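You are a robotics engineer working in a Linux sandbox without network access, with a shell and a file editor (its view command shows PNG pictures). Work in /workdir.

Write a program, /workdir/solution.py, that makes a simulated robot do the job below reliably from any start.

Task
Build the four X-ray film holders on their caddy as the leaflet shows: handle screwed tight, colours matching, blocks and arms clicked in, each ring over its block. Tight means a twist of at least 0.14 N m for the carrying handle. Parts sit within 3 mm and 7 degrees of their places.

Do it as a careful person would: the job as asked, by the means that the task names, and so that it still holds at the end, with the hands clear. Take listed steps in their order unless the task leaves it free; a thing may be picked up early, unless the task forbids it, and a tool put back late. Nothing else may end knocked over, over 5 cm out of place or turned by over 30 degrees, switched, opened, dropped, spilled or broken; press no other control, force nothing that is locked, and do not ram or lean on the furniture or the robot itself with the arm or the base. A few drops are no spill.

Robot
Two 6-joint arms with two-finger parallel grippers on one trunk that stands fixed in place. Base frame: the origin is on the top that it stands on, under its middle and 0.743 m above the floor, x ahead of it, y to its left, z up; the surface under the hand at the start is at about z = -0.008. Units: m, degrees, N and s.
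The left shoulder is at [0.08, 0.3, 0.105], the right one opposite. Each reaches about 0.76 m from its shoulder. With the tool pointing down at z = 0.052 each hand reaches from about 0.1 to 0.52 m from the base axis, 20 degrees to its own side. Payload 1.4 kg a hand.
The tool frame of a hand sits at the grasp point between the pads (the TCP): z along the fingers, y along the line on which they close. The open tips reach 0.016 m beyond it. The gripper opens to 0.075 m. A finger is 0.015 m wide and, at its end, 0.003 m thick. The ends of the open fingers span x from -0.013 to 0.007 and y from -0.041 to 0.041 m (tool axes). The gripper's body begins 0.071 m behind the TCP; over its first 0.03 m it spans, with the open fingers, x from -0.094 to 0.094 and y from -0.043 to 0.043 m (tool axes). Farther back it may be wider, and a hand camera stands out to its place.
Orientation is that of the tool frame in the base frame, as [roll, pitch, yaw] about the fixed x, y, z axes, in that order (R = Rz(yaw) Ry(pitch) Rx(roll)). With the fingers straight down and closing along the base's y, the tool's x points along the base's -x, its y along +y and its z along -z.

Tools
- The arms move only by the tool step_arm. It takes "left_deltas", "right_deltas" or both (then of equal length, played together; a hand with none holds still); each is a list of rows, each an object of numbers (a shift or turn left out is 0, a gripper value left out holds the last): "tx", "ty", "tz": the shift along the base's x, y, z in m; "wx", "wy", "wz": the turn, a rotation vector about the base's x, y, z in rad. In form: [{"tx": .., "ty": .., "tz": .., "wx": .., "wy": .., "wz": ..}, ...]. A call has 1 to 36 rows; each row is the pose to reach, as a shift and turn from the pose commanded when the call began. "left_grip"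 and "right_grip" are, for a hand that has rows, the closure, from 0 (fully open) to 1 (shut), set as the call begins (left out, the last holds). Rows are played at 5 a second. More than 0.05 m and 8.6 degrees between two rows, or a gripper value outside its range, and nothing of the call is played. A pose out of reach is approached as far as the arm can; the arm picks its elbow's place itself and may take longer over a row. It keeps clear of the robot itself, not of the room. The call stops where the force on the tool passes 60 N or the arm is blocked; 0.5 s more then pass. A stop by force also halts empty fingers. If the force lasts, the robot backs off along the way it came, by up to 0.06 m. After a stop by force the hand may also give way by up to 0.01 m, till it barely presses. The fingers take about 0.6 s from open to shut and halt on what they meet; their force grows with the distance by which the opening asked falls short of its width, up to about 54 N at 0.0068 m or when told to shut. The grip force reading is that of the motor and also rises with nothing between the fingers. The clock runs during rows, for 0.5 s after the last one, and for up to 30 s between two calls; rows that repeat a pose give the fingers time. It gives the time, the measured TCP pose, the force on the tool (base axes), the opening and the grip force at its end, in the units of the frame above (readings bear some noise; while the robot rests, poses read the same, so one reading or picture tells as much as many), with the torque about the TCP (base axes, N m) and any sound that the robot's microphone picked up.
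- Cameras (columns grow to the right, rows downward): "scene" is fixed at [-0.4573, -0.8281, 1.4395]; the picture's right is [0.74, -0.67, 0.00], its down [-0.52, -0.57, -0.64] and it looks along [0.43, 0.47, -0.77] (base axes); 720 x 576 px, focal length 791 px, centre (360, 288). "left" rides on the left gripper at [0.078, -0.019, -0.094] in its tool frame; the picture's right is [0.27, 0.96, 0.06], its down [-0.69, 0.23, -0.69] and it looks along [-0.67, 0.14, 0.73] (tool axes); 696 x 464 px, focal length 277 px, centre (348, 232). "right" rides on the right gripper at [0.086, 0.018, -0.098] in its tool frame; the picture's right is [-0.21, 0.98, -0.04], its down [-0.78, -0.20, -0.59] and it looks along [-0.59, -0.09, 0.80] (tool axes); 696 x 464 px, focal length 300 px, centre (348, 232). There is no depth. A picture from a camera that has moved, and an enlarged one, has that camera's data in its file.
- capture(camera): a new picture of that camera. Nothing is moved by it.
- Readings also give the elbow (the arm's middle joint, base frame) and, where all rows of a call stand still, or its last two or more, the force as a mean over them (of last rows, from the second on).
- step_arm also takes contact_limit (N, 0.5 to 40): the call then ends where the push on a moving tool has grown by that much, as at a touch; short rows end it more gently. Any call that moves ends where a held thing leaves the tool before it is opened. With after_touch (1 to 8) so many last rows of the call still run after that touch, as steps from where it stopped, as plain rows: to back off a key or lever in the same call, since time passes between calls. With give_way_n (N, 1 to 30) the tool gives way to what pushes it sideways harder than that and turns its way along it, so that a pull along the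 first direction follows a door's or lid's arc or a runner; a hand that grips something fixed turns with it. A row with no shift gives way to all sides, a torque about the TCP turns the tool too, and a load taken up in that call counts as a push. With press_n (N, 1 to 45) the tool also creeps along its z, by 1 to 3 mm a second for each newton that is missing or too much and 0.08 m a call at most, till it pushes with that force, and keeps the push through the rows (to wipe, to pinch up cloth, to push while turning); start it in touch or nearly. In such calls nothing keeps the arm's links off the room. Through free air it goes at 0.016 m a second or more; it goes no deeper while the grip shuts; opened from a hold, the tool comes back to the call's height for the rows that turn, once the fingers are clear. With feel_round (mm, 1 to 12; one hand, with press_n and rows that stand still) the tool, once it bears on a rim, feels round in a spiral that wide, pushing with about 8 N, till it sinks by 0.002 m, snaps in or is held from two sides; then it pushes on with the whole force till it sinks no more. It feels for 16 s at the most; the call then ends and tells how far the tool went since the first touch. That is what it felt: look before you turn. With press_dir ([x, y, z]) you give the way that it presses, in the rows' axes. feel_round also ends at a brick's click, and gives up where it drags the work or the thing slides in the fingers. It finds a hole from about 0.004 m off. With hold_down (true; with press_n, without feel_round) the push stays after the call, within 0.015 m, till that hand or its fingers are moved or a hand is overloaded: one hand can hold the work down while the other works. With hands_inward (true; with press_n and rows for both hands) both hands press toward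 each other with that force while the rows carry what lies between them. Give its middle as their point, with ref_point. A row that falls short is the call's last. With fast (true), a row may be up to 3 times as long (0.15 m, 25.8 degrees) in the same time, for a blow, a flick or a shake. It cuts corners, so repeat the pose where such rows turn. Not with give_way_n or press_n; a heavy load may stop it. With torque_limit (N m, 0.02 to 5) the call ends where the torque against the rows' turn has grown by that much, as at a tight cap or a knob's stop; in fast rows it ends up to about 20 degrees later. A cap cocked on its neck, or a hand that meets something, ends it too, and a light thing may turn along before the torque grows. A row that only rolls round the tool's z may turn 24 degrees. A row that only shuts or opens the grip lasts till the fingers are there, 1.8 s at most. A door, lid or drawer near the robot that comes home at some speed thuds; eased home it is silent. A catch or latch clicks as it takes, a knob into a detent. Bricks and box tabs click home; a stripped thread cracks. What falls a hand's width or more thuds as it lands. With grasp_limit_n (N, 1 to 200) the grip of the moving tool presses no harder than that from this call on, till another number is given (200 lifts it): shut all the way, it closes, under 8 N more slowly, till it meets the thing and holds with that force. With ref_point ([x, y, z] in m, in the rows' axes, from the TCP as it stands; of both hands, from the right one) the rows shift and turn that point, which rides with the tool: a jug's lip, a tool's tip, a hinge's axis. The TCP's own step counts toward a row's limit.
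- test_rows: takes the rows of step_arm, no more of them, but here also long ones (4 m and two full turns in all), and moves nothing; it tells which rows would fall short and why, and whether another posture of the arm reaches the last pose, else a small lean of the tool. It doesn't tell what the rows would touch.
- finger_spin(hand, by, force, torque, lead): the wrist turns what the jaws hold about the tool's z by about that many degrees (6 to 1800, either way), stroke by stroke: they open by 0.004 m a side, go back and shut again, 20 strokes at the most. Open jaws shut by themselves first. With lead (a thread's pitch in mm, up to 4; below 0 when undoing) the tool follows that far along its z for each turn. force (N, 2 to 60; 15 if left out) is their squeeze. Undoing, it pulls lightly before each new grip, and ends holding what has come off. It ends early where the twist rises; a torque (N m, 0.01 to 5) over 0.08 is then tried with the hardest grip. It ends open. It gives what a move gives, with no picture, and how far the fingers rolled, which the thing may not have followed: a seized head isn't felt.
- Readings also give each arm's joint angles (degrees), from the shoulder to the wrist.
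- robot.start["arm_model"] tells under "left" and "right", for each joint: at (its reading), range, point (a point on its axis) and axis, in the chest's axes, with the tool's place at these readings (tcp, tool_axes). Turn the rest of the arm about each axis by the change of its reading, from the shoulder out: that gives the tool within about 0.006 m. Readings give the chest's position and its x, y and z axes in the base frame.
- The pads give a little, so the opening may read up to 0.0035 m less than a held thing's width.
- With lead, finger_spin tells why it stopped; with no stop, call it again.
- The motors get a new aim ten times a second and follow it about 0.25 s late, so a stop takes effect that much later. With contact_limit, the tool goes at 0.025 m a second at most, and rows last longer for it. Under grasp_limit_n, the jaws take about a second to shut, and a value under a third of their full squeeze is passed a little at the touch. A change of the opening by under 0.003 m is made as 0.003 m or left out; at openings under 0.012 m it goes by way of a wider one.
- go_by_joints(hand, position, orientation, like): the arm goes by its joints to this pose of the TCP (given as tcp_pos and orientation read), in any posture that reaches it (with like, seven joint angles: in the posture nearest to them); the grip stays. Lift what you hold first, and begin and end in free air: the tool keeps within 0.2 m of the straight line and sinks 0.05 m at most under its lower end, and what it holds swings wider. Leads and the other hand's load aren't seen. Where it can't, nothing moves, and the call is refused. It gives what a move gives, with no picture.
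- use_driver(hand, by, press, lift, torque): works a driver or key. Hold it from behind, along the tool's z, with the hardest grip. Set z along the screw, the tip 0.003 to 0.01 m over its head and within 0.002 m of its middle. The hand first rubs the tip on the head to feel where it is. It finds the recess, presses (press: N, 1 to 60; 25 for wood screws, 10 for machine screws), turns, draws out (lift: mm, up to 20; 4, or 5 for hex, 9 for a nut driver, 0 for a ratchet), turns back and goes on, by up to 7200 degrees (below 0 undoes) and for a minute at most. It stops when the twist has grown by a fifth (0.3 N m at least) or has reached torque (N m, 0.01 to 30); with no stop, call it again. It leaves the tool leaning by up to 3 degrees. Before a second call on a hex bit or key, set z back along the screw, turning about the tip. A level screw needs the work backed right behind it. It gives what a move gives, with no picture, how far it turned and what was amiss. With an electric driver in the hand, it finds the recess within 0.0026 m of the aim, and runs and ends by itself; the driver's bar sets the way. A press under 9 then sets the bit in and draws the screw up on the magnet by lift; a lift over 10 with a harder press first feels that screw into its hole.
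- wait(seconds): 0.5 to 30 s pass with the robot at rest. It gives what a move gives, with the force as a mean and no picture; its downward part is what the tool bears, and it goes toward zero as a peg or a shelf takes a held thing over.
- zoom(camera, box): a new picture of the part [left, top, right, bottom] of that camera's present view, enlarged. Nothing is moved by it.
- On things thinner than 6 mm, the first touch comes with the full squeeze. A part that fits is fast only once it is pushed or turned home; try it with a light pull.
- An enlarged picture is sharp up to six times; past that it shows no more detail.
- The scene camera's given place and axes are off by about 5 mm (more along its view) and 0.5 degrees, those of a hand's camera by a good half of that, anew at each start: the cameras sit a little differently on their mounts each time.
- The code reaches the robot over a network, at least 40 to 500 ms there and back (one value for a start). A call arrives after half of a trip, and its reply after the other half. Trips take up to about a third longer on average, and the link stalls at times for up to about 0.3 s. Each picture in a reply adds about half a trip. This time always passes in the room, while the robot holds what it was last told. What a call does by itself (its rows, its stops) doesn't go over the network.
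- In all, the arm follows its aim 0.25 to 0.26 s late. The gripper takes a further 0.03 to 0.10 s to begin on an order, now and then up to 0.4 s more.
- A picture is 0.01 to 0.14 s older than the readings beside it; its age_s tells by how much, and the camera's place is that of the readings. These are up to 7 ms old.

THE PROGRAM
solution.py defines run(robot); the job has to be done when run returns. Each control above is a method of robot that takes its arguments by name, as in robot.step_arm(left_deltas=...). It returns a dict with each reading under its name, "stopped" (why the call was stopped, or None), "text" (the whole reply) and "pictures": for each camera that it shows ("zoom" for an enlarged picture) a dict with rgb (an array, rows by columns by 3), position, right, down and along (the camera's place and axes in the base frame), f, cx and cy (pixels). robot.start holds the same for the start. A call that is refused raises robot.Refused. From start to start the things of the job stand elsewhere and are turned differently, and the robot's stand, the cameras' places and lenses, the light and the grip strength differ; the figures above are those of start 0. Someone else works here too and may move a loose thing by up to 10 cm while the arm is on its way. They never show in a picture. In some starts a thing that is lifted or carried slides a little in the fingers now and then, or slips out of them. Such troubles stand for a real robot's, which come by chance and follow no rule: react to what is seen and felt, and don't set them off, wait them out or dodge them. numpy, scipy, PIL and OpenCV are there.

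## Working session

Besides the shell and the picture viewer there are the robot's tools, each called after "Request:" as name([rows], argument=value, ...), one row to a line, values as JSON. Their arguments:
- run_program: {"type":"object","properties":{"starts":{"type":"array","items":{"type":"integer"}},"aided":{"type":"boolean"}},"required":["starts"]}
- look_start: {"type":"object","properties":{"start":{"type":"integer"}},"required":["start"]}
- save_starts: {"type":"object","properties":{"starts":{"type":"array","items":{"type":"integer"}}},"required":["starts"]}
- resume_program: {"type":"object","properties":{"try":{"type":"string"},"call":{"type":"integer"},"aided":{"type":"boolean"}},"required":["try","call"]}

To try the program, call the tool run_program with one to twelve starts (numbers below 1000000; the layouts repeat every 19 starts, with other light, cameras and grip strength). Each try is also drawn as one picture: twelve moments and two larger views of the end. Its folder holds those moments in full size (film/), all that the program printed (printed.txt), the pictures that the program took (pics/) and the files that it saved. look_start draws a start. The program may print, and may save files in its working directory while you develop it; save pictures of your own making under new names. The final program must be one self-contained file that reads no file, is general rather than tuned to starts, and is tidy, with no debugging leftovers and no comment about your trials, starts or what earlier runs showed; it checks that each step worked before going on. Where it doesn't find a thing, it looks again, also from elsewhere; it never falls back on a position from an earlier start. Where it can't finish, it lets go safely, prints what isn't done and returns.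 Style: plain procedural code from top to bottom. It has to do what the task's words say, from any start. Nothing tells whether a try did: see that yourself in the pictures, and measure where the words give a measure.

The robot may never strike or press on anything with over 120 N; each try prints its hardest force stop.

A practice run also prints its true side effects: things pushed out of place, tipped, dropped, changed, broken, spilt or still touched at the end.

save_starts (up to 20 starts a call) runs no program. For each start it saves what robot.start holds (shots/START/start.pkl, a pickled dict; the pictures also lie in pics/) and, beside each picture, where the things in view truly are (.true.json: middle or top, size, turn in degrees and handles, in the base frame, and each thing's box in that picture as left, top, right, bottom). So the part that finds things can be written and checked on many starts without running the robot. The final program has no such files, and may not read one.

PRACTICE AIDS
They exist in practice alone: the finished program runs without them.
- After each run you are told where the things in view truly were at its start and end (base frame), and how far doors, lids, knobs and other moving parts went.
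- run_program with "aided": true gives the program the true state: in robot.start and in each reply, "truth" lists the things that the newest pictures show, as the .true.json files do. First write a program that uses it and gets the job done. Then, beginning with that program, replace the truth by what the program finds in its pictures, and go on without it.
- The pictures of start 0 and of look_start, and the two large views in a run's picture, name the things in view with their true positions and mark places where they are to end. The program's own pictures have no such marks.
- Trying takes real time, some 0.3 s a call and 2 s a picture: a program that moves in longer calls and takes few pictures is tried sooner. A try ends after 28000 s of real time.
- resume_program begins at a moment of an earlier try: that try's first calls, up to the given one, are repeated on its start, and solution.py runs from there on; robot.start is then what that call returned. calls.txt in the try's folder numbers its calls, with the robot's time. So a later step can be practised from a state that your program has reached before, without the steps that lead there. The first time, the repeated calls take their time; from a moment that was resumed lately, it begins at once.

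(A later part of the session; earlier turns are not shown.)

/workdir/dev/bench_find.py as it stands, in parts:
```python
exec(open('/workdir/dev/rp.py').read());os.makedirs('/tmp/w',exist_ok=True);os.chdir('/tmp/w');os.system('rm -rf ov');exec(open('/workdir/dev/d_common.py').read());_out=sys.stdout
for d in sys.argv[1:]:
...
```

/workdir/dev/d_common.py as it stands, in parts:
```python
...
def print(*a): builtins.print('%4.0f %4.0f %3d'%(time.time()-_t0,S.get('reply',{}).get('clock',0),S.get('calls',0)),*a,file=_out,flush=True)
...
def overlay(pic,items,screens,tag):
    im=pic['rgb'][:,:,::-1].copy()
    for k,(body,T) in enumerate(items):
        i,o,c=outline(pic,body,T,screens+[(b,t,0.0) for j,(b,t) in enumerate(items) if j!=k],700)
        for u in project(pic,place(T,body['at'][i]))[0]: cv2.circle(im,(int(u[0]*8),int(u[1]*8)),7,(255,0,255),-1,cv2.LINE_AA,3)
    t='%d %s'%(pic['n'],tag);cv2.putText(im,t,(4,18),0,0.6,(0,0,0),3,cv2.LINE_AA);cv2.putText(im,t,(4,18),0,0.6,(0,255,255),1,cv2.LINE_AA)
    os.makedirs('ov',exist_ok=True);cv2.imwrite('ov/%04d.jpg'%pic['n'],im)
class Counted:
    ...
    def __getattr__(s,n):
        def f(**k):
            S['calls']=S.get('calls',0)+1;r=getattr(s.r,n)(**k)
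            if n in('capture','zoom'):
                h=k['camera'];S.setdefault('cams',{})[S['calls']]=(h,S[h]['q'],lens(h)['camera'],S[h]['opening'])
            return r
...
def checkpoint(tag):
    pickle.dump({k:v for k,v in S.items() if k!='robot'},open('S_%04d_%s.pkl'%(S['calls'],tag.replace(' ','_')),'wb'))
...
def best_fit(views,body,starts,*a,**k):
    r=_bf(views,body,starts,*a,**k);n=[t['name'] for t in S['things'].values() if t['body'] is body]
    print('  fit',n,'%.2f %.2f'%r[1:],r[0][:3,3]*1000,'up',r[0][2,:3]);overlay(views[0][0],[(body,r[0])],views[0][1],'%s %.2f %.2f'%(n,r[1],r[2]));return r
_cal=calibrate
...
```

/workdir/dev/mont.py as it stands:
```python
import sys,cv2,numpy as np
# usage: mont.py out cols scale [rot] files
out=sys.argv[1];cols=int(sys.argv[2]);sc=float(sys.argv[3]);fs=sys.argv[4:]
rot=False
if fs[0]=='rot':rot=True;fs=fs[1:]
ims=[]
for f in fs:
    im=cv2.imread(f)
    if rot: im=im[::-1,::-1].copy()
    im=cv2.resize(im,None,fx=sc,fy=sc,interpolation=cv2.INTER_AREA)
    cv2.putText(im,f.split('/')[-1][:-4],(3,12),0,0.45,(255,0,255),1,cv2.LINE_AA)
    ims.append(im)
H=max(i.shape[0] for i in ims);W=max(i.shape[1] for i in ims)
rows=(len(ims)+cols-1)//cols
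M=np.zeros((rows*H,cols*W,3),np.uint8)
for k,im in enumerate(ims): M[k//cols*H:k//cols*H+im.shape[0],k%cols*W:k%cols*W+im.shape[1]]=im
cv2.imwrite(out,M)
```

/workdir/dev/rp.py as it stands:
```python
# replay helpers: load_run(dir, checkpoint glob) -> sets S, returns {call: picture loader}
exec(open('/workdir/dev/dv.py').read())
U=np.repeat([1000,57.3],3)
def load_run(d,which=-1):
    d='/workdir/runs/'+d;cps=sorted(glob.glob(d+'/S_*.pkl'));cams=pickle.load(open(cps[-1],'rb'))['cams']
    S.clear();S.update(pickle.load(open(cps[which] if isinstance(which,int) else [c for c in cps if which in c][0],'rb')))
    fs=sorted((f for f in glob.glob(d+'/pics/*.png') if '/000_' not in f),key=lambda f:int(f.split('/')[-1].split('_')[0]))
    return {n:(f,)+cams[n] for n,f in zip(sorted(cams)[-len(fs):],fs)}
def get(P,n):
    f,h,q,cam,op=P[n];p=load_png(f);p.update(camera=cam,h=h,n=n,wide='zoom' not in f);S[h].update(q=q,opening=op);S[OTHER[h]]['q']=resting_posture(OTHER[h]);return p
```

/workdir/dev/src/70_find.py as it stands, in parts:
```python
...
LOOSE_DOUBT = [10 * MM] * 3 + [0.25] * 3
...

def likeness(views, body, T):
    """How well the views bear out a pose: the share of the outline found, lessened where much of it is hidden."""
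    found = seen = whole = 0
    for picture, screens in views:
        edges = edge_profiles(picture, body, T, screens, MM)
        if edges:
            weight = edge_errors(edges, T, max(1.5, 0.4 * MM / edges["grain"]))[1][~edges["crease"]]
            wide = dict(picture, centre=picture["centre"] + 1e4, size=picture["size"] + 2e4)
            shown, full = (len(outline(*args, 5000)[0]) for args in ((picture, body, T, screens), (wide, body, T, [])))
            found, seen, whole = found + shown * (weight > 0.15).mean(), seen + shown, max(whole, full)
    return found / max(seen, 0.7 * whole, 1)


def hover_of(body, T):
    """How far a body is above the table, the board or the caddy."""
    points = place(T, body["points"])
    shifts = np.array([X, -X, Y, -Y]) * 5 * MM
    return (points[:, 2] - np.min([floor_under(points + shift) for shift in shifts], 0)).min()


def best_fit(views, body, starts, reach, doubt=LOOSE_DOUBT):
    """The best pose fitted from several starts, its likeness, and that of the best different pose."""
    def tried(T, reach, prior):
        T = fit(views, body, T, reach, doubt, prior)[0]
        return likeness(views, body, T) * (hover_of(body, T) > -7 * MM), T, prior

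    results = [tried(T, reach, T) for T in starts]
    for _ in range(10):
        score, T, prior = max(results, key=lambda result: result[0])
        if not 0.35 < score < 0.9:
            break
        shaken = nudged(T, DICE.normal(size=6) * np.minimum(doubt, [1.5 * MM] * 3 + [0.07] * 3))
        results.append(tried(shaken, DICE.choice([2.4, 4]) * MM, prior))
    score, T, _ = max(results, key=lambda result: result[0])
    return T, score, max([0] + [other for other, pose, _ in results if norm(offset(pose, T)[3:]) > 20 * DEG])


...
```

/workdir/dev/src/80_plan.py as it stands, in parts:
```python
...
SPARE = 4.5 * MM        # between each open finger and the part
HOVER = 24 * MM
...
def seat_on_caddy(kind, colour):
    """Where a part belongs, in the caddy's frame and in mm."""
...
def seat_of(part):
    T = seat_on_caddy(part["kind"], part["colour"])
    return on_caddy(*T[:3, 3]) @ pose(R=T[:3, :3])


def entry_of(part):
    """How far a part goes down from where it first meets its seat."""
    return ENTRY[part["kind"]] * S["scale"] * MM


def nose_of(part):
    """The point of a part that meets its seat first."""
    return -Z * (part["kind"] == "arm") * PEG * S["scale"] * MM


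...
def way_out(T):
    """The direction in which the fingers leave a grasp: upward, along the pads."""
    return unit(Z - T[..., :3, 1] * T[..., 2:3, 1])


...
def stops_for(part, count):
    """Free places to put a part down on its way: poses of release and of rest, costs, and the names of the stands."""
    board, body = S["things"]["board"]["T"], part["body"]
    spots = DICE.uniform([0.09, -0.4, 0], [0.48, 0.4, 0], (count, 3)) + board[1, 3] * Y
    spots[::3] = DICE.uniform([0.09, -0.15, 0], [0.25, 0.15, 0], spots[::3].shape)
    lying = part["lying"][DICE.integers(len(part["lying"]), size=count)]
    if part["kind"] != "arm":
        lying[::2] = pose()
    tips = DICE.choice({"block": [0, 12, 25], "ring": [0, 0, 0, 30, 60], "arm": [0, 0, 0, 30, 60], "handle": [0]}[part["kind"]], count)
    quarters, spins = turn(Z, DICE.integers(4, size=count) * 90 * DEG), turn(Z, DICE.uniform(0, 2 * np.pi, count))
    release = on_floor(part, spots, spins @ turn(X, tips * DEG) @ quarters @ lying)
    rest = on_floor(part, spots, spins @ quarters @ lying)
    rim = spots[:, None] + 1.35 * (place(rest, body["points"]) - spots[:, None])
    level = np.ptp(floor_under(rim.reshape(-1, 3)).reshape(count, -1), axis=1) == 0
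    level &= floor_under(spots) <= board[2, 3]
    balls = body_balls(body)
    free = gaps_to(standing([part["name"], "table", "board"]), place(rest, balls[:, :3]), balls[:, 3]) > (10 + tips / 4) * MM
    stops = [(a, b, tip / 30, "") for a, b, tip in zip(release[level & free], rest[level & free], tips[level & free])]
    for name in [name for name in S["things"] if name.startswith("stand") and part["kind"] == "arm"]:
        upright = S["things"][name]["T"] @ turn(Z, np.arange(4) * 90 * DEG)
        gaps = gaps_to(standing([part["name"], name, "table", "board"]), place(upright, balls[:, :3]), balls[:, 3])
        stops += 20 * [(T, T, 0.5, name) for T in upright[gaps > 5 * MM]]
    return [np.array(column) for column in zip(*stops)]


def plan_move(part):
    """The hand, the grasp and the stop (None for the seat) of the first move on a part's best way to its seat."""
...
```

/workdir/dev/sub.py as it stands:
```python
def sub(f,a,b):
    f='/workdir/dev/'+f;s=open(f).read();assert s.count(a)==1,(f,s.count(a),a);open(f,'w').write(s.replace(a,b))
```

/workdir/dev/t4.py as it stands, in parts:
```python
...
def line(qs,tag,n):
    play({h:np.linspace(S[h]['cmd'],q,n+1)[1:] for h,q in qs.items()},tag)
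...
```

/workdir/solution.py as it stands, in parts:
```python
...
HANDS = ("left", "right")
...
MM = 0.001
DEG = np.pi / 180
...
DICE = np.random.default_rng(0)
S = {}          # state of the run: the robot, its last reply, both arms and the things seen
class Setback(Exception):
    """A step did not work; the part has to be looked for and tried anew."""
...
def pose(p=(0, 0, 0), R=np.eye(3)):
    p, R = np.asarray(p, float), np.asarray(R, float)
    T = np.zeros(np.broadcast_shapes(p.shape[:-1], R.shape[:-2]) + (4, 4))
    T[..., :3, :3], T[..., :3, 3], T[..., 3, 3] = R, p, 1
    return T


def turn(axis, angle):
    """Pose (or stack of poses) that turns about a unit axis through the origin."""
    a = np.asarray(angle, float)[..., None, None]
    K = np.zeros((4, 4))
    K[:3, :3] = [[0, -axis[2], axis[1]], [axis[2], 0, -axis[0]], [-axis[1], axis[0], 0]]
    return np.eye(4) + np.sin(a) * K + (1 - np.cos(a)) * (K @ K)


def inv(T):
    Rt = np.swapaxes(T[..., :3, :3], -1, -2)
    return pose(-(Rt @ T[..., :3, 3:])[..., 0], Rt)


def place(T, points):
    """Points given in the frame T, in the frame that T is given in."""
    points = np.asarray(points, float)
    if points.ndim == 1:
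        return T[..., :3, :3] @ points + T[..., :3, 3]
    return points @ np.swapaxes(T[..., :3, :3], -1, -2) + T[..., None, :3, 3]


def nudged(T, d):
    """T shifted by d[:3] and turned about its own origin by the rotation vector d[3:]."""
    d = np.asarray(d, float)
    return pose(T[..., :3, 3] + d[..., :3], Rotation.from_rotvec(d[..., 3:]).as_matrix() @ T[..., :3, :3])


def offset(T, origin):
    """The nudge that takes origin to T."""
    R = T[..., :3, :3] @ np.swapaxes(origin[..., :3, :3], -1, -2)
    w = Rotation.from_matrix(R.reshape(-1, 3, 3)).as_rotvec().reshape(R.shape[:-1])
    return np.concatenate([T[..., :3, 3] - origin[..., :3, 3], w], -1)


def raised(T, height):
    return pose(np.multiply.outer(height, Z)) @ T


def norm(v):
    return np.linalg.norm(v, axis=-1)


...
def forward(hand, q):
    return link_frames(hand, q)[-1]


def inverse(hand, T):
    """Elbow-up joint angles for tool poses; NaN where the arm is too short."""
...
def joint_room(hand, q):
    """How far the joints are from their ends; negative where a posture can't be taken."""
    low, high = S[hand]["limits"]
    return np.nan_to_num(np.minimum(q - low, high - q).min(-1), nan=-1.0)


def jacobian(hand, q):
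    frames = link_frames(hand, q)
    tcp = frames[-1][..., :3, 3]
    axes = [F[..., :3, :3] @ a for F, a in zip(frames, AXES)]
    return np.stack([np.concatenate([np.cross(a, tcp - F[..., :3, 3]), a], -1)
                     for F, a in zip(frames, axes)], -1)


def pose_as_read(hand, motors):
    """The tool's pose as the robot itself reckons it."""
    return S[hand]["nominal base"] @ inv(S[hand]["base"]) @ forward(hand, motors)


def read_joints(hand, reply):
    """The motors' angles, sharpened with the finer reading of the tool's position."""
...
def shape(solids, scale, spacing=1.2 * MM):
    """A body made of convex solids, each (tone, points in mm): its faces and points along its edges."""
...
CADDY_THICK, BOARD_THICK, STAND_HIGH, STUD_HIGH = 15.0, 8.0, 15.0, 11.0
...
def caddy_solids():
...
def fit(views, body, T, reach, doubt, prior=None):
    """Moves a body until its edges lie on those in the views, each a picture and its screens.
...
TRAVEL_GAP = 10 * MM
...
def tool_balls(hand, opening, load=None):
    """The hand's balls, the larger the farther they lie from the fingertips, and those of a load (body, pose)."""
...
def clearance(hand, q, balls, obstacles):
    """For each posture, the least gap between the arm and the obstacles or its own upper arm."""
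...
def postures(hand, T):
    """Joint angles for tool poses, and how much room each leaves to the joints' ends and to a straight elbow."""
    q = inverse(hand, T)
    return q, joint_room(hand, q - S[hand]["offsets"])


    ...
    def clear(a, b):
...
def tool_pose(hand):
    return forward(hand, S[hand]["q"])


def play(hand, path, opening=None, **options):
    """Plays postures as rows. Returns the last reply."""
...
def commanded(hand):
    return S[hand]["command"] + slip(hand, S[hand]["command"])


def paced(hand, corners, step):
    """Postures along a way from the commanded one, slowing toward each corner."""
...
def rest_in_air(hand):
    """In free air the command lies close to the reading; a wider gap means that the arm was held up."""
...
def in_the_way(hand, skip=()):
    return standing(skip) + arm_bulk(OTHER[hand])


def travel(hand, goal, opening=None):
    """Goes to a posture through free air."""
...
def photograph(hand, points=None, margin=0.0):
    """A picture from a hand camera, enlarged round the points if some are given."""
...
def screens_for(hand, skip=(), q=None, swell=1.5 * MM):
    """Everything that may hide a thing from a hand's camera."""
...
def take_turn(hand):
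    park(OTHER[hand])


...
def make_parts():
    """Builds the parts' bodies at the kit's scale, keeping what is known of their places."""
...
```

```bash
cd /workdir/dev; cat > src/85_touch.py <<'E'
# ---------------------------------------------------------------- fine moves

RUN_UP = 18 * MM
EASING = (0.6, 1, 1, 0.7, 0.45, 0.3, 0.2, 0.1, 0)
SIDE_STEP = np.array([1.1, 0, 0, 0, 1.7, 1.7]) * DEG
DEAD_BAND = np.array([0.3, 0.3, 0.5, 0.4, 0.43, 0.38]) * DEG
STIFFNESS = np.array([80, 80, 80, 10, 10, 10])       # N m per radian


def reach(hand, T):
    q, room = postures(hand, T)
    if room.min() < -2 * DEG:
        raise Setback("the %s arm can't reach that far" % hand)
    return q


def run_up(hand, goal):
    """A joint step up and aside from a posture, to the side with the most room."""
    J = jacobian(hand, goal)
    steps = SIDE_STEP * np.array(list(itertools.product((1, -1), [0], [0], [0], (1, -1), (1, -1))))
    sway = norm(steps @ J[:3].T)
    steps = steps + np.linalg.solve(J, [0, 0, RUN_UP, 0, 0, 0])
    gaps = clearance(hand, goal + steps, tool_balls(hand, S[hand]["opening"]), in_the_way(hand))
    fits = joint_room(hand, goal + steps - S[hand]["offsets"]) > 0
    return steps[np.argmax(np.minimum(gaps, 8 * MM) - 0.3 * sway + fits)]


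def line_up(hand, T, point, tolerance, bias=None):
    """Comes down to a pose, with friction holding each joint on a known side, until a point of the tool is over its place."""
    goal = reach(hand, T)
    step = run_up(hand, goal)
    bias = np.zeros(6) if bias is None else bias
    for attempt in range(5):
        aim = goal + bias - DEAD_BAND * np.clip(step / DEG, -1, 1)
        play(hand, paced(hand, [aim + step], 0.012)[:-1] + [aim + share * step for share in EASING[1:]])
        rest_in_air(hand)
        miss = place(tool_pose(hand), point) - place(T, point)
        print("   line", miss * 1000, (aim - S[hand]["q"]) / DEG, step / DEG)
        bias += (goal - S[hand]["q"]) / (1.4 + 0.5 * attempt)
        if norm(miss[:2]) < tolerance * (1 + attempt / 4):
            break


def shift(hand, vector, step=3 * MM):
    """Moves the command along a straight line."""
    shares = np.linspace(0, 1, int(norm(vector) / step) + 2)[1:]
    shares = np.r_[shares[:-1], 1 - shares[0] / 2, 1]
    return play(hand, reach(hand, pose(np.outer(shares, vector)) @ forward(hand, commanded(hand))))


def set_jaws(hand, opening):
    return play(hand, [commanded(hand)] * 2, opening)


def strain(hand, q, force, point):
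    """How far the command has to lie from a posture for a point of the tool to push down with a force."""
    T = forward(hand, q)
    wrench = np.r_[-force * Z, np.cross(place(T, point) - T[:3, 3], -force * Z)]
    return jacobian(hand, q).T @ wrench / STIFFNESS


def push(hand, force, point, rows=6):
    """Pushes straight down on what the tool rests on."""
    aim = S[hand]["q"] + strain(hand, S[hand]["q"], force, point)
    return play(hand, list(np.linspace(commanded(hand), aim, rows + 1)[1:]) + [aim])


E
cat > src/88_check.py <<'E'
# ---------------------------------------------------------------- close looks

def settled(part, T):
    """A pose moved onto the floor, where it misses it by no more than a picture can tell."""
    hover = hover_of(part["body"], T)
    return raised(T, -hover) if hover < 3 * MM else T


def look_again(hand, part):
    """The pose of a loose part, from a close look at where it was."""
    views = [(photograph(hand, place(part["T"], part["body"]["points"]), 12 * MM), screens_for(hand, [part["name"]]))]
    T, score, _ = best_fit(views, part["body"], [part["T"]], 6 * MM)
    if score < 0.55:
        part.update(T=None, last=part["T"][:3, 3])
        raise Setback("the %s is not where it was" % part["name"])
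    part["T"] = settled(part, T)
    return T


def mounted_parts():
    return [t for t in S["things"].values() if t.get("mounted")]


def work_body():
    """The caddy with all that is mounted on it, as one body."""
    names = [part["name"] for part in mounted_parts()]
    if S.get("work", {}).get("names") != names:
        solids = [(tone, place(seat_on_caddy(part["kind"], part["colour"]), points))
                  for part in mounted_parts() if part["kind"] != "ring" for tone, points in part["solids"]]
        S["work"] = dict(shape(caddy_solids() + solids, S["scale"]), names=names)
    return S["work"]


def find_work(hand, pictures):
    """Corrects the place of the caddy, and of all on it, to what the hand's camera sees from here."""
    caddy, body = S["things"]["caddy"], work_body()
    screens = screens_for(hand, ["caddy"] + body["names"])
    views = [(picture, screens) for picture in pictures]
    height = S["things"]["board"]["T"][2, 3] + CADDY_THICK * S["scale"] * MM
    level = pose([*caddy["T"][:2, 3], height]) @ turn(Z, np.arctan2(caddy["T"][1, 0], caddy["T"][0, 0]))
    T, share, _ = fit(views, body, level, 3 * MM, [2 * MM, 2 * MM, 0.5 * MM, 0.1 * DEG, 0.1 * DEG, DEG])
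    print("   work", offset(T, level) * U6, "%.2f" % share)
    if share < 0.6:
        raise Setback("the caddy is not where it was")
    caddy["T"] = T
    for part in mounted_parts():
        part["T"] = seat_of(part)


def find_stand(hand, pictures, name):
    stand = S["things"][name]
    screens = screens_for(hand, [name])
    T, share, _ = fit([(picture, screens) for picture in pictures], stand["body"], stand["T"], 3 * MM,
                      [2 * MM, 2 * MM, 0.7 * MM, 0.1 * DEG, 0.1 * DEG, 0.3 * DEG])
    print("   stand", offset(T, stand["T"]) * U6, "%.2f" % share)
    return T if share > 0.5 else stand["T"]


def find_in_hand(hand, part, picture):
    """Corrects how a part lies in the fingers."""
    back = inv(tool_pose(hand))
    screens = [(body, back @ T, swell) for body, T, swell in screens_for(hand, [part["name"]])]
    views = [(dict(picture, camera=S[hand]["mount"]), screens)]
    doubt, results = [2 * MM, MM, 2 * MM, DEG, 5 * DEG, DEG], []
    for swing in (0, 0, 5, -5, 12, -12, 20, -20, 30, -30):
        start = turn(Y, swing * DEG) @ part["in_hand"]
        results.append(fit(views, part["body"], start, (6 if results else 3) * MM, doubt)[:2])
        T, share = max(results, key=lambda result: result[1])
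        if share > 0.8:
            break
    print("   hand", offset(T, part["in_hand"]) * U6, "%.2f" % share, len(results))
    if share < 0.5:
        raise Setback("the %s is not seen in the fingers" % part["name"])
    part["in_hand"] = T


def take_aim(hand, part, stand):
    """The pose that a held part has to reach, from pictures that show both it and its seat or stand."""
    seat = S["things"][stand]["T"] if stand else seat_of(part)
    points = np.r_[place(tool_pose(hand) @ part["in_hand"], part["body"]["points"]), [seat[:3, 3]]]
    pictures = [photograph(hand, points, 10 * MM), photograph(hand)]
    find_in_hand(hand, part, pictures[0])
    if stand:
        seat = find_stand(hand, pictures, stand)
        overlay(pictures[0], [(part["body"], tool_pose(hand) @ part["in_hand"]), (S["things"][stand]["body"], seat)], screens_for(hand, list(S["things"])), part["name"])
        return seat
    find_work(hand, pictures)
    overlay(pictures[0], [(part["body"], tool_pose(hand) @ part["in_hand"]), (work_body(), S["things"]["caddy"]["T"])], screens_for(hand, list(S["things"])), part["name"])
    return seat_of(part)


E
cat > src/90_steps.py <<'E'
# ---------------------------------------------------------------- handling the parts

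def held_pose(hand):
    return tool_pose(hand) @ S[hand]["held"]["in_hand"]


def check_grip(hand):
    part = S[hand]["held"]
    if not -4.5 * MM < S[hand]["opening"] - part["width"] < 2.5 * MM:
        raise Setback("the %s is not in the fingers as it should be" % part["name"])


def pick_up(hand, part, grasp, width):
    take_turn(hand)
    planned = part["T"] @ grasp
    backs, ups = np.array([(25, 20), (15, 24), (30, 10), (0, 24)]).T * MM
    q, room = postures(hand, pose(np.outer(ups, way_out(planned))) @ planned @ pose(np.outer(backs, -Z)))
    gaps = clearance(hand, np.nan_to_num(q), tool_balls(hand, width + 2 * SPARE), in_the_way(hand))
    travel(hand, q[np.argmax(np.minimum(gaps, TRAVEL_GAP) + (room > DEG))], width + 2 * SPARE)
    seen = look_again(hand, part)
    T = seen @ grasp
    print("   seen", offset(T, planned) * U6, 'open %.1f %.1f' % (S[hand]["opening"] * 1000, (width + 2 * SPARE) * 1000))
    if norm(offset(T, planned) * [1, 1, 1, 0.05, 0.05, 0.05]) > 9 * MM:
        raise Setback("the %s lies otherwise than it did" % part["name"])
    out = way_out(T)
    line_up(hand, pose(14 * MM * out) @ T, 8 * MM * Z, 1.2 * MM)
    for _ in range(3):
        left = (tool_pose(hand) - T)[:3, 3] @ out
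        if left > 0.7 * MM:
            shift(hand, -left * out)
            print("   down", offset(tool_pose(hand), T) * U6)
    set_jaws(hand, 0)
    print("   shut", offset(tool_pose(hand), T) * U6, 'open %.1f %.1f' % (S[hand]["opening"] * 1000, width * 1000))
    slide = offset(inv(tool_pose(hand)) @ T, pose()) * [1, 0, 1, 0, 1, 0]
    part.update(T=None, width=width, in_hand=nudged(pose(), slide) @ inv(grasp))
    S[hand]["held"] = part
    check_grip(hand)
    shift(hand, (HOVER + entry_of(part) * (part["kind"] == "arm")) * Z, 6 * MM)
    check_grip(hand)


def carry_over(hand, T, height):
    """Carries the held part to a height above a pose."""
    travel(hand, reach(hand, raised(T, height) @ inv(S[hand]["held"]["in_hand"])))
    check_grip(hand)


def let_go(hand, rise):
    """Opens the fingers a little and lifts them clear."""
    part = S[hand]["held"]
    part["T"], S[hand]["held"] = held_pose(hand), None
    set_jaws(hand, part["width"] + 2 * SPARE)
    shift(hand, rise * way_out(tool_pose(hand)), 6 * MM)


def put_down(hand, part, release, rest):
    carry_over(hand, release, HOVER)
    find_in_hand(hand, part, photograph(hand, place(held_pose(hand), part["body"]["points"]), 10 * MM))
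    line_up(hand, raised(release, 6 * MM) @ inv(part["in_hand"]), 8 * MM * Z, 3 * MM)
    shift(hand, (release[2, 3] - held_pose(hand)[2, 3]) * Z)
    print("   put", offset(held_pose(hand), release) * U6)
    let_go(hand, HOVER)
    part["T"] = rest


def insert(hand, part, stand=""):
    """Brings a held part into the mouth of its seat or of a stand. Returns the pose at which it is home."""
    entry, bias = entry_of(part), np.zeros(6)
    carry_over(hand, S["things"][stand]["T"] if stand else seat_of(part), entry + HOVER)
    seat = take_aim(hand, part, stand)
    for aside in np.array([(0, 0, 0), (0, 0, 0), (1.5, 0, 0), (-1.5, 0, 0), (0, 1.5, 0), (0, -1.5, 0)]) * MM:
        for look in range(3):
            over = pose(aside + (entry + 4 * MM) * Z) @ seat
            line_up(hand, over @ inv(part["in_hand"]), place(part["in_hand"], nose_of(part)), 0.5 * MM, bias)
            seat = take_aim(hand, part, stand)
            miss = place(held_pose(hand), nose_of(part)) - place(seat, nose_of(part)) - aside
            print("   miss", miss * 1000, offset(held_pose(hand), seat)[3:] / DEG)
            if norm(miss[:2]) < 0.7 * MM:
                break
        shift(hand, -(miss[2] - entry + min(entry, 12 * MM) + 3 * MM) * Z, 2 * MM)
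        print("   in", offset(held_pose(hand), seat) * U6, S["reply"][hand + "_wrist_force"])
        if held_pose(hand)[2, 3] - seat[2, 3] < entry - 2 * MM:
            return seat
        return seat
        shift(hand, 16 * MM * Z)
    raise Setback("the %s did not go in" % part["name"])


E
python3 - <<'E'
exec(open('sub.py').read())
sub('src/80_plan.py','''    lying = part["lying"][DICE.integers(len(part["lying"]), size=count)]
    if part["kind"] != "arm":
        lying[::2] = pose()
''','''    steady = [R for R in part["lying"] if part["kind"] != "arm" or abs(R[2, 1]) > 0.9]
    lying = DICE.choice(steady + [pose()] * len(steady) * (part["kind"] != "arm"), count)
''')
sub('d_common.py','''            if n in('capture','zoom'):''','''            if n=='step_arm':
                h='left' if 'left_deltas' in k else 'right';row=k[h+'_deltas'][-1]
                cmd=inverse(h,S[h]['base']@inv(S[h]['nominal base'])@nudged(pose_as_read(h,S[h]['command']),list(row.values())))
                _rec.append((S['calls'],h,cmd,read_joints(h,r),np.r_[r[h+'_wrist_force'],r[h+'_torque']],r[h+'_opening'],k.get(h+'_grip'),r[h+'_grasp_force']));pickle.dump(_rec,open('rec.pkl','wb'))
                extra={a:b for a,b in r.items() if not a.startswith(('left_','right_','chest','clock','text','pictures','truth')) and b}
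                if extra: print('   !!',extra)
                open('texts.txt','a').write('== %d\\n%s\\n'%(S['calls'],r['text']))
            if n in('capture','zoom'):''')
open('d_common.py','a').write('''_rec=[]
def resume(robot,f):
    import glob
    S.update(pickle.load(open(glob.glob('/workdir/runs/'+f)[0],'rb')));S['robot']=Counted(robot)
    keep={n:dict(t) for n,t in S['things'].items()};make_parts()
    for n,t in S['things'].items():
        for k in ('mounted','in_hand','width','last'):
            if k in keep[n]: t[k]=keep[n][k]
    for h in HANDS:
        if S[h]['held']: S[h]['held']=S['things'][S[h]['held']['name']]
''')
E
cat > d_x.py <<'E'
def run(robot):
    resume(robot,'012_start12/S_*stock.pkl')
    for n in ('green block','handle'):
        p=S['things'][n];h,G,w,stop=plan_move(p);print(n,h,w,stop)
        pick_up(h,p,G,w);seat=insert(h,p);checkpoint(n+' in')
        if n=='handle': break
        for F in (5,12,20):
            r=push(h,F,np.zeros(3));print('push',F,offset(held_pose(h),seat)*U6,r[h+'_wrist_force'],r[h+'_torque'])
        push(h,0,np.zeros(3));let_go(h,HOVER)
E
cat > mk <<'E'
#!/bin/sh
cd /workdir/dev; if [ -n "$1" ]; then cat src/*.py d_common.py $1 > ../solution.py; else cat src/*.py > ../solution.py; fi; python3 -m py_compile ../solution.py
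E
chmod +x mk; ./mk d_x.py
```

```text
(no output)
```

Request:
resume_program(try="012_start12", call=80, aided=true)

```text
start 12: the program ran to its end; ended at 268 s after 52 calls; force stops 0; side effects: xr handle is still touched; picture: runs/013_start12/film.png
truly, at the start (base frame, m): blue aiming ring middle [0.485, 0.294, 0.006], turned -1.0 degrees; yellow aiming ring middle [0.473, -0.379, 0.004], turned -149.0 degrees; red aiming ring middle [0.181, 0.311, 0.005], turned 6.0 degrees; green aiming ring middle [0.223, -0.466, -0.001], turned 98.0 degrees; carrying handle middle [0.369, 0.134, 0.062], turned -81.0 degrees; blue bite block middle [0.18, 0.019, 0.008], turned -83.0 degrees; blue aiming arm middle [0.375, 0.362, 0.002], turned 44.0 degrees; yellow bite block middle [0.269, -0.244, 0.015], turned -45.0 degrees; yellow aiming arm middle [0.285, -0.281, 0.007], turned -165.0 degrees; red bite block middle [0.171, 0.136, 0.012], turned 136.0 degrees; red aiming arm middle [0.31, 0.204, 0.007], turned 164.0 degrees; green bite block middle [0.205, -0.187, 0.015], turned -110.0 degrees; green aiming arm middle [0.371, -0.257, 0.044], turned 130.0 degrees; film holder work board middle [0.325, -0.045, 0.004], turned -93.0 degrees; holder caddy middle [0.326, -0.018, 0.013], turned -93.0 degrees; leaflet middle [0.59, -0.039, 0.125], turned -92.0 degrees
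truly, at the end (base frame, m): blue aiming ring middle [0.485, 0.294, 0.006], turned -1.0 degrees; yellow aiming ring middle [0.473, -0.379, 0.004], turned -149.0 degrees; red aiming ring middle [0.181, 0.311, 0.005], turned 6.0 degrees; green aiming ring middle [0.223, -0.466, -0.001], turned 98.0 degrees; carrying handle middle [0.352, -0.02, 0.076], turned -81.0 degrees; blue bite block middle [0.18, 0.019, 0.008], turned -83.0 degrees; blue aiming arm middle [0.375, 0.362, 0.002], turned 44.0 degrees; yellow bite block middle [0.269, -0.244, 0.015], turned -45.0 degrees; yellow aiming arm middle [0.285, -0.281, 0.007], turned -165.0 degrees; red aiming arm middle [0.31, 0.204, 0.007], turned 164.0 degrees; green aiming arm middle [0.371, -0.257, 0.044], turned 130.0 degrees; holder caddy middle [0.326, -0.018, 0.013], turned -93.0 degrees; film holder work board middle [0.325, -0.045, 0.004], turned -93.0 degrees; leaflet middle [0.59, -0.039, 0.125], turned -92.0 degrees
```

```bash
cd /workdir/runs/013_start12; cut -c6-170 log.txt; tail -22 texts.txt | cut -c1-200 | head -8; ls ov; python3 ../../dev/mont.py /tmp/m.png 3 0.6 $(ls ov/*.jpg | head -9)
```

```text
 156  80 green block right 0.01222013254776743 None
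 156  81    !! {"left joints allow a turn about the tool's z of": [120.0, -120.0]}
 162  82    !! {"right joints allow a turn about the tool's z of": [70.0, -180.0]}
 166  83   fit ['green block'] 0.99 0.00 [ 197.6  -183.94    1.71] up [-0.  0.  1.]
 166  83    seen [ 0.94 -0.32 -0.76  0.88 -0.88 -0.14] open 20.9 21.2
 166  84    !! {"right joints allow a turn about the tool's z of": [70.0, -180.0]}
 170  84    line [1.96 1.4  1.81] [-0.54 -0.27  1.36 -0.81  0.59 -0.57] [ 1.08 -1.43 -3.26  4.68 -1.7   1.68]
 170  85    !! {"right joints allow a turn about the tool's z of": [70.0, -180.0]}
 173  85    line [-1.26 -1.3  -1.71] [-0.01 -0.27  0.73 -0.56  0.24 -0.21] [ 1.08 -1.43 -3.26  4.68 -1.7   1.68]
 173  86    !! {"right joints allow a turn about the tool's z of": [70.0, -180.0]}
 176  86    line [-1.54 -0.46 -0.86] [-0.09 -0.11  0.59 -0.54  0.08  0.05] [ 1.08 -1.43 -3.26  4.68 -1.7   1.68]
 176  87    !! {"right joints allow a turn about the tool's z of": [70.0, -180.0]}
 178  87    down [-0.76 -0.56  0.5   0.14  0.4   0.24]
 178  88    !! {"right joints allow a turn about the tool's z of": [70.0, -180.0]}
 179  88    shut [-0.76 -0.55 -0.11  0.23  0.3   0.24] open 11.6 12.2
 179  89    !! {"right joints allow a turn about the tool's z of": [70.0, -180.0]}
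 181  90    !! {"right joints allow a turn about the tool's z of": [70.0, -170.0]}
 184  92    hand [-0.01 -0.14  1.01 -0.55  0.49 -0.32] 1.00 1
 184  92    work [ 0.32 -0.27 -0.04  0.06 -0.01  0.02] 1.00
 184  93    !! {"right joints allow a turn about the tool's z of": [70.0, -170.0]}
 188  93    line [-0.88  0.21  0.59] [-0.5   0.28  0.67 -0.69  0.52  0.39] [ 1.08 -1.04 -2.88  3.92 -1.7  -1.72]
 188  94    !! {"right joints allow a turn about the tool's z of": [70.0, -170.0]}
 191  94    line [-0.17  0.36  0.28] [-0.28  0.18  0.75 -0.73  0.12  0.42] [ 1.08 -1.04 -2.88  3.92 -1.7  -1.72]
 191  96    hand [-0.08  0.    0.21 -0.03 -0.15  0.08] 1.00 1
 191  96    work [-0.42  0.2  -0.33  0.09 -0.02 -0.08] 0.99
 191  96    miss [0.4  0.09 8.9 ] [ 0.21  0.18 -0.12]
 191  97    !! {"right joints allow a turn about the tool's z of": [70.0, -170.0]}
 194  97    in [ 1.11 -0.08  0.26  0.4   0.27 -0.39] [2.1, 2.8, 5.8]
 194  98    !! {"right joints allow a turn about the tool's z of": [70.0, -170.0]}
 196  98 push 5 [ 0.54  0.31 -0.02  0.35  0.31 -0.25] [-1.9, -1.8, 3.0] [0.01, 0.0, -0.01]
 196  99    !! {"right joints allow a turn about the tool's z of": [70.0, -170.0]}
 199  99 push 12 [ 1.35 -0.35 -0.82  0.27  0.28 -0.34] [-1.3, -0.6, 10.8] [0.03, 0.03, -0.04]
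 199 100    !! {"right joints allow a turn about the tool's z of": [70.0, -170.0]}
 201 100 push 20 [ 0.5   0.01 -1.81  0.16  0.35 -0.23] [-1.3, -1.6, 19.2] [0.1, 0.06, -0.01]
 201 101    !! {"right joints allow a turn about the tool's z of": [70.0, -170.0]}
 203 102    !! {"right joints allow a turn about the tool's z of": [70.0, -170.0]}
 205 103    !! {"right joints allow a turn about the tool's z of": [70.0, -170.0]}
 207 103 handle left 0.025756279369909808 None
 207 104    !! {"right joints allow a turn about the tool's z of": [120.0, -120.0]}
 211 105    !! {"left joints allow a turn about the tool's z of": [150.0, -90.0]}
 214 106   fit ['handle'] 0.83 0.00 [356.75 137.41   1.93] up [-0.01 -0.01  1.  ]
 214 106    seen [-0.42 -0.46  1.29 -0.12  0.48 -0.46] open 35.1 34.8
 214 107    !! {"left joints allow a turn about the tool's z of": [150.0, -90.0]}
 218 107    line [0.84 0.94 1.73] [-0.54  0.05  0.76 -0.55  0.55  0.1 ] [ 1.13  0.11 -4.21  4.1  -1.71 -1.67]
 218 108    !! {"left joints allow a turn about the tool's z of": [150.0, -90.0]}
 221 108    line [-0.2   0.37  0.61] [-0.63 -0.1   1.02 -0.92  0.75  0.17] [ 1.13  0.11 -4.21  4.1  -1.71 -1.67]
 221 109    !! {"left joints allow a turn about the tool's z of": [150.0, -90.0]}
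 223 109    down [ 1.04 -0.46  1.5  -0.21  0.02 -0.09]
 223 110    !! {"left joints allow a turn about the tool's z of": [150.0, -90.0]}
 224 110    down [ 1.23 -0.16 -0.08 -0.18  0.01 -0.07]
 224 111    !! {"left joints allow a turn about the tool's z of": [150.0, -90.0]}
 225 111    shut [ 1.34 -0.25 -0.26  0.1  -0.18 -0.09] open 24.9 25.8
 225 112    !! {"left joints allow a turn about the tool's z of": [150.0, -90.0]}
 228 113    !! {"left joints allow a turn about the tool's z of": [170.0, -70.0]}
 230 115    hand [ 32.64   0.38 -24.91  -0.51  14.15   0.26] 0.73 10
 230 115    work [ 0.15 -0.06  0.25 -0.   -0.02  0.02] 0.99
 230 116    !! {"left joints allow a turn about the tool's z of": [170.0, -70.0]}
 234 116    line [-2.09  2.82 -6.66] [-0.41 -1.06  0.63 -0.95  0.59  0.62] [ 1.15  0.18 -4.32  4.11 -1.72 -1.64]
 234 117    !! {"left joints allow a turn about the tool's z of": [170.0, -70.0]}
 237 117    line [-0.24  1.34 -1.89] [-0.68 -0.8   0.28 -0.48  1.08 -0.14] [ 1.15  0.18 -4.32  4.11 -1.72 -1.64]
 237 118    !! {"left joints allow a turn about the tool's z of": [170.0, -70.0]}
 240 118    line [1.03 0.12 0.4 ] [-0.65 -0.77  0.46 -0.6   0.77  0.29] [ 1.15  0.18 -4.32  4.11 -1.72 -1.64]
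 240 119    !! {"left joints allow a turn about the tool's z of": [170.0, -70.0]}
 243 119    line [ 0.77 -0.31  0.19] [-0.66 -0.78  0.46 -0.49  0.84  0.16] [ 1.15  0.18 -4.32  4.11 -1.72 -1.64]
 243 121    hand [-7.25  1.58  6.67 -0.64 -2.89  0.46] 0.72 10
 243 121    work [-0.58 -1.21  0.12 -0.06  0.02  0.28] 0.98
 243 121    miss [11.2   2.09 13.67] [ 0.64 -2.99 -0.24]
 243 122    !! {"left joints allow a turn about the tool's z of": [170.0, -70.0]}
 248 122    line [ 1.66 -0.8   7.35] [-0.55 -0.12  0.98 -0.95  0.5   0.2 ] [ 1.15  0.27 -4.45  4.15 -1.72 -1.65]
 248 123    !! {"left joints allow a turn about the tool's z of": [170.0, -70.0]}
 251 123    line [0.83 0.64 1.47] [-0.57  0.08  0.55 -0.64  0.39  0.12] [ 1.15  0.27 -4.45  4.15 -1.72 -1.65]
 251 124    !! {"left joints allow a turn about the tool's z of": [170.0, -70.0]}
 254 124    line [ 0.4  -1.63  1.86] [-0.67 -0.05  0.99 -0.81  0.73  0.3 ] [ 1.15  0.27 -4.45  4.15 -1.72 -1.65]
 254 125    !! {"left joints allow a turn about the tool's z of": [170.0, -70.0]}
 257 125    line [-0.64  1.17 -2.11] [-0.65 -0.11  0.42 -0.63  0.6   0.27] [ 1.15  0.27 -4.45  4.15 -1.72 -1.65]
 257 126    !! {"left joints allow a turn about the tool's z of": [170.0, -70.0]}
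 260 126    line [-0.21 -0.9  -0.33] [-0.39 -0.15  0.65 -0.67  0.31  0.53] [ 1.15  0.27 -4.45  4.15 -1.72 -1.65]
 260 128    hand [ 7.23 -0.26 -5.86  0.01  3.46  0.04] 0.82 3
 260 128    work [ 0.06  0.7   0.15 -0.01  0.   -0.29] 0.99
 260 128    miss [-9.54 -1.56 14.78] [0.1  3.29 0.29]
 260 129    !! {"left joints allow a turn about the tool's z of": [170.0, -70.0]}
 264 129    line [-0.3  -0.33 -6.26] [-0.52 -1.22  0.95 -0.71  0.56  0.38] [ 1.15  0.15 -4.28  4.1  -1.72 -1.64]
 264 131    hand [-0.62  0.2   0.53 -0.08 -0.27  0.11] 0.82 2
 264 131    work [ 0.1  -0.07  0.21 -0.01 -0.01  0.04] 0.97
 264 131    miss [ 0.42 -0.09  7.97] [ 0.78  0.28 -0.06]
 264 132    !! {"left joints allow a turn about the tool's z of": [170.0, -70.0]}
 268 132    in [ 1.86 -0.8   1.2   0.45 -0.3  -0.23] [2.4, -3.1, 1.2]
chest axes: [[1.0, 0.0, 0.0], [0.0, 1.0, 0.0], [0.0, 0.0, 1.0]]
== 132
clock: 267.8
left_tcp_pos: [0.333, -0.0249, 0.1352]
left_orientation: [-174.4, 36.4, -179.9]
left_wrist_force: [2.4, -3.1, 1.2]
left_torque: [0.03, 0.04, 0.03]
left_opening: 0.0249
0083.jpg
0091.jpg
0095.jpg
0106.jpg
0114.jpg
0120.jpg
0127.jpg
0130.jpg
```

View /tmp/m.png

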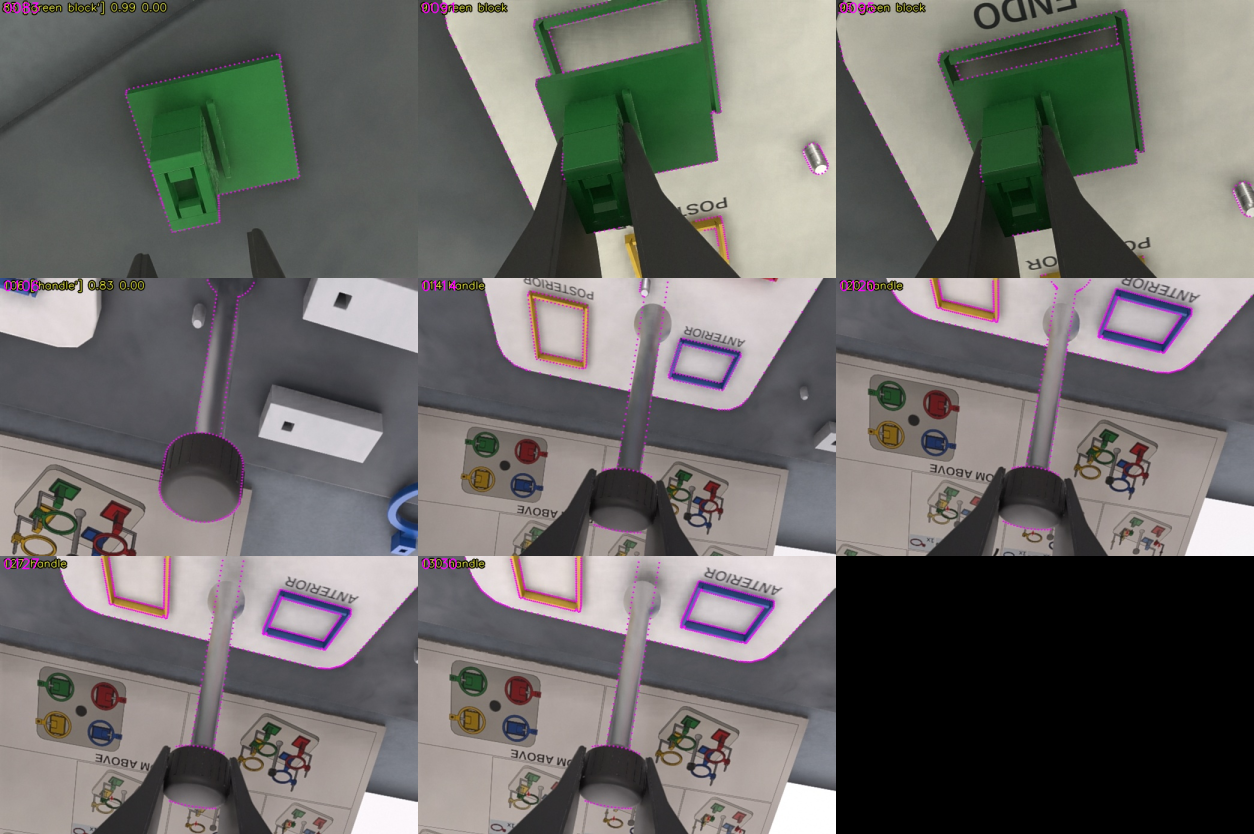

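```bash
cd /workdir/runs/013_start12; cut -d: -f1 texts.txt | grep -v == | sort | uniq -c | sort -n | head -8 | cut -c1-200; cd /workdir/dev; python3 - <<'E'
exec(open('sub.py').read())
sub('d_common.py',"('left_','right_','chest'","('left','right','chest'")
sub('src/70_find.py','def likeness(views, body, T):','def likeness(views, body, T, usually_shown=0.7):')
sub('src/70_find.py','0.7 * whole, 1)','usually_shown * whole, 1)')
sub('src/88_check.py','''    doubt, results = [2 * MM, MM, 2 * MM, DEG, 5 * DEG, DEG], []
    for swing in (0, 0, 5, -5, 12, -12, 20, -20, 30, -30):
        start = turn(Y, swing * DEG) @ part["in_hand"]
        results.append(fit(views, part["body"], start, (6 if results else 3) * MM, doubt)[:2])
        T, share = max(results, key=lambda result: result[1])
        if share > 0.8:
            break
''','''    doubt, results = [2 * MM, MM, 2 * MM, DEG, 5 * DEG, DEG], []
    for swing in (0, 0, 3, -3, 7, -7, 12, -12, 18, -18, 26, -26):
        start = turn(Y, swing * DEG) @ part["in_hand"]
        T, share, _ = fit(views, part["body"], start, (6 if results else 3) * MM, doubt)
        results.append((likeness(views, part["body"], T, 1.0) + 0.02 * (not results), T, share))
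        _, T, share = max(results, key=lambda result: result[0])
        if share > 0.92:
            break
''')
E
cat > /tmp/t.py <<'E'
exec(open('/workdir/dev/rp.py').read());os.makedirs('/tmp/w',exist_ok=True);os.chdir('/tmp/w');os.system('rm -rf ov');exec(open('/workdir/dev/d_common.py').read());_out=sys.stdout
P=load_run('013_start12');R=pickle.load(open('/workdir/runs/013_start12/rec.pkl','rb'))
for n,h,c,m,w,o,g,gf in R:
    if n in(97,98,99,100,101,84,116): 
        b=S[h]['base'];S[h]['base']=S[h]['nominal base'];tau=-jacobian(h,m).T@w;S[h]['base']=b;builtins.print(n,(c-m)/DEG,tau,tau/(c-m),gf)
p=S['things']['handle'];G=pose([0,0,.123*S['scale']])@turn(Y,(180-22.5)*DEG)@pose([-.0005,0,-.003])
p['in_hand']=inv(G)
if p['in_hand'][0,3]<0: p['in_hand']=inv(pose([0,0,.123*S['scale']])@turn(Y,(180+22.5)*DEG)@pose([-.0005,0,-.003]))
for n in (114,120,127,130):
    pic=get(P,n);find_in_hand('left',p,pic);overlay(pic,[(p['body'],tool_pose('left')@p['in_hand'])],screens_for('left',['handle']),'')
E
python3 /tmp/t.py; python3 - <<'E'
import cv2,glob,numpy as np
cv2.imwrite('/tmp/m.png',np.hstack([cv2.resize(cv2.imread(f)[:,300:460],None,fx=1.6,fy=1.6) for f in sorted(glob.glob('/tmp/w/ov/*'))]))
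E
```

```text
      3 left_mean force
      3 right_mean force
     18 right joints allow a turn about the tool's z of
     20 left joints allow a turn about the tool's z of
     38 chest axes
     38 chest position
     38 clock
     38 left_elbow
84 [-0.4  -0.29  1.36 -0.79  0.57 -0.55] [-0.02  0.4   0.74  0.04 -0.05 -0.02] [  2.57 -79.17  31.15  -2.69  -5.54   2.6 ] 0.2
97 [ 0.1   0.4   1.18 -1.34 -0.12  0.38] [-0.1   1.88  2.29  0.64 -0.19 -0.15] [-55.29 267.85 110.67 -27.2   91.32 -23.55] 56.2
98 [ 0.    0.93  0.76 -0.91 -0.88  0.01] [-0.04  0.73 -0.16 -0.69 -0.08  0.07] [-2420.45    44.94   -12.48    43.56     5.15   411.57] 56.0
99 [ 0.24  2.32  1.74 -2.07 -2.08  0.05] [-0.13  3.12  1.92 -0.58 -0.4  -0.02] [-30.89  77.11  63.24  16.02  11.01 -23.27] 55.9
100 [-0.02  3.95  2.88 -3.58 -3.55 -0.05] [ 0.06  5.6   3.55 -0.91 -0.57  0.05] [-154.29   81.25   70.56   14.61    9.21  -55.1 ] 56.0
101 [ 0.14  0.12  0.23 -0.23 -0.27  0.1 ] [-0.16  0.81  0.56 -0.05 -0.09  0.06] [-65.89 375.68 140.28  13.06  19.93  35.93] 56.3
116 [-0.27 -1.03  0.64 -0.95  0.55  0.6 ] [0.19 0.03 1.06 0.98 0.11 0.19] [-39.92  -1.89  95.4  -59.    12.05  18.18] 55.6
   0  268 132    hand [-0.42  2.91  0.32 -1.47 -0.39  0.59] 0.58 12
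   1  268 132    hand [-0.23  1.17  1.95 -0.94  1.17  0.44] 0.90 12
   1  268 132    hand [ 0.24  0.05 -0.02 -0.01  0.16  0.03] 0.84 12
   1  268 132    hand [ 0.05 -0.04  0.05 -0.03  0.12  0.02] 0.88 12
```

View /tmp/m.png

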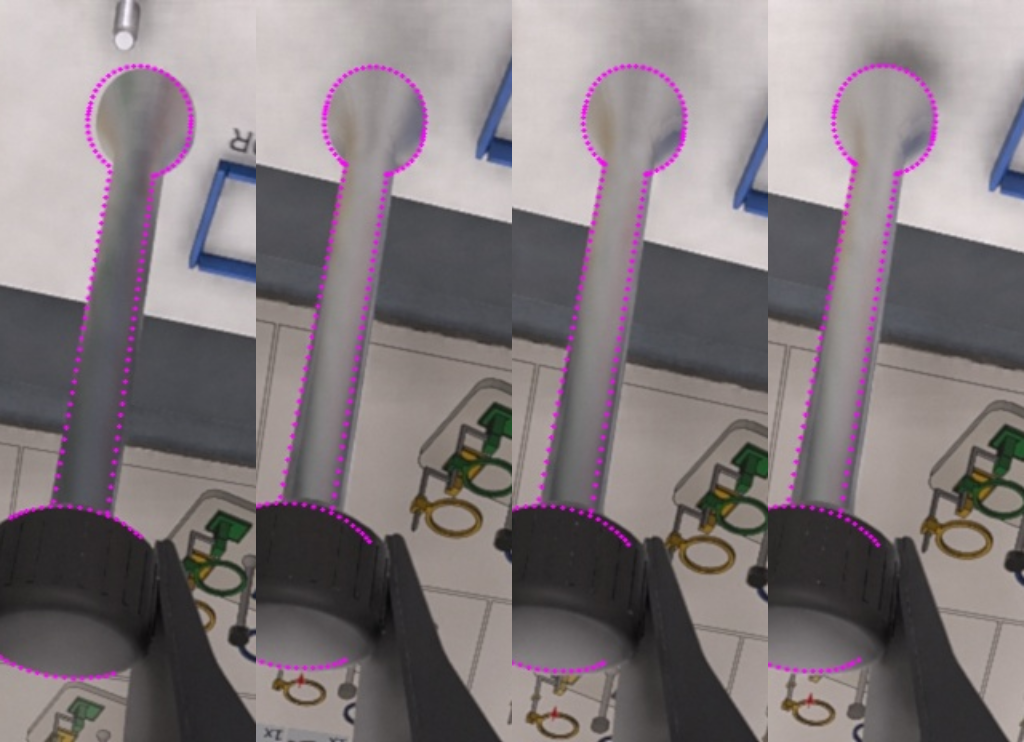

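```bash
cd /workdir/dev; python3 - <<'E'
exec(open('sub.py').read())
s=open('src/88_check.py').read();a=s.index('def find_in_hand');b=s.index('def take_aim')
s=s[:a]+'''def find_in_hand(hand, part, picture):
    """Corrects how a part lies in the fingers."""
    starts = tool_pose(hand) @ turn(Y, np.array([0, 5, -5, 12, -12, 22, -22]) * DEG) @ part["in_hand"]
    views = [(picture, screens_for(hand, [part["name"]]))]
    T, score, _ = best_fit(views, part["body"], starts, 5 * MM, [4 * MM] * 3 + [5 * DEG] * 3, 1.0)
    print("   hand", offset(inv(tool_pose(hand)) @ T, part["in_hand"]) * U6, "%.2f" % score)
    if score < 0.25:
        raise Setback("the %s is not seen in the fingers" % part["name"])
    part["in_hand"] = inv(tool_pose(hand)) @ T


'''+s[b:]
open('src/88_check.py','w').write(s)
sub('src/70_find.py','doubt=LOOSE_DOUBT):','doubt=LOOSE_DOUBT, usually_shown=0.7):')
sub('src/70_find.py','return likeness(views, body, T) * (hover','return likeness(views, body, T, usually_shown) * (hover')
sub('src/85_touch.py','DEAD_BAND = np.array([0.3, 0.3, 0.5, 0.4, 0.43, 0.38]) * DEG','DEAD_BAND = np.array([0.42, 0.2, 0.65, 0.55, 0.5, 0.35]) * DEG')
sub('d_common.py',"""    print('  fit',n""","""    if len(a)<3: print('  fit',n""")
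sub('src/90_steps.py','''        return seat
        shift(hand, 16''','''        shift(hand, 16''')
E
cat > d_x.py <<'E'
def tr(r,n):
    return [(t['centre'],t.get('yaw'),t.get('tilt')) for t in (r['truth']['things'] if isinstance(r['truth'],dict) else r['truth']) if n in t['name']]
def run(robot):
    resume(robot,'013_start12/S_0097*.pkl');h='right';p=S['things']['green block'];seat=seat_of(p)
    print(robot.start.get('truth') and tr(robot.start,'green bite'))
    for F in (10,20,28,36,44,5):
        r=push(h,F,np.zeros(3));print('push',F,offset(held_pose(h),seat)*U6,r[h+'_wrist_force'],r[h+'_torque'])
        if F in (10,5): seat=take_aim(h,p,'');print(offset(held_pose(h),seat)*U6)
    push(h,0,np.zeros(3));let_go(h,HOVER)
    p=S['things']['handle'];h,G,w,stop=plan_move(p)
    pick_up(h,p,G,w);seat=insert(h,p);checkpoint('handle in')
    for F in (5,10):
        r=push(h,F,np.zeros(3));seat=take_aim(h,p,'');print('push',F,offset(held_pose(h),seat)*U6,r[h+'_wrist_force'],r[h+'_torque'])
    r=S['robot'].capture(camera=h);print([t for t in r['truth'] if 'handle' in t['name']])
E
./mk d_x.py
```

```text
(no output)
```

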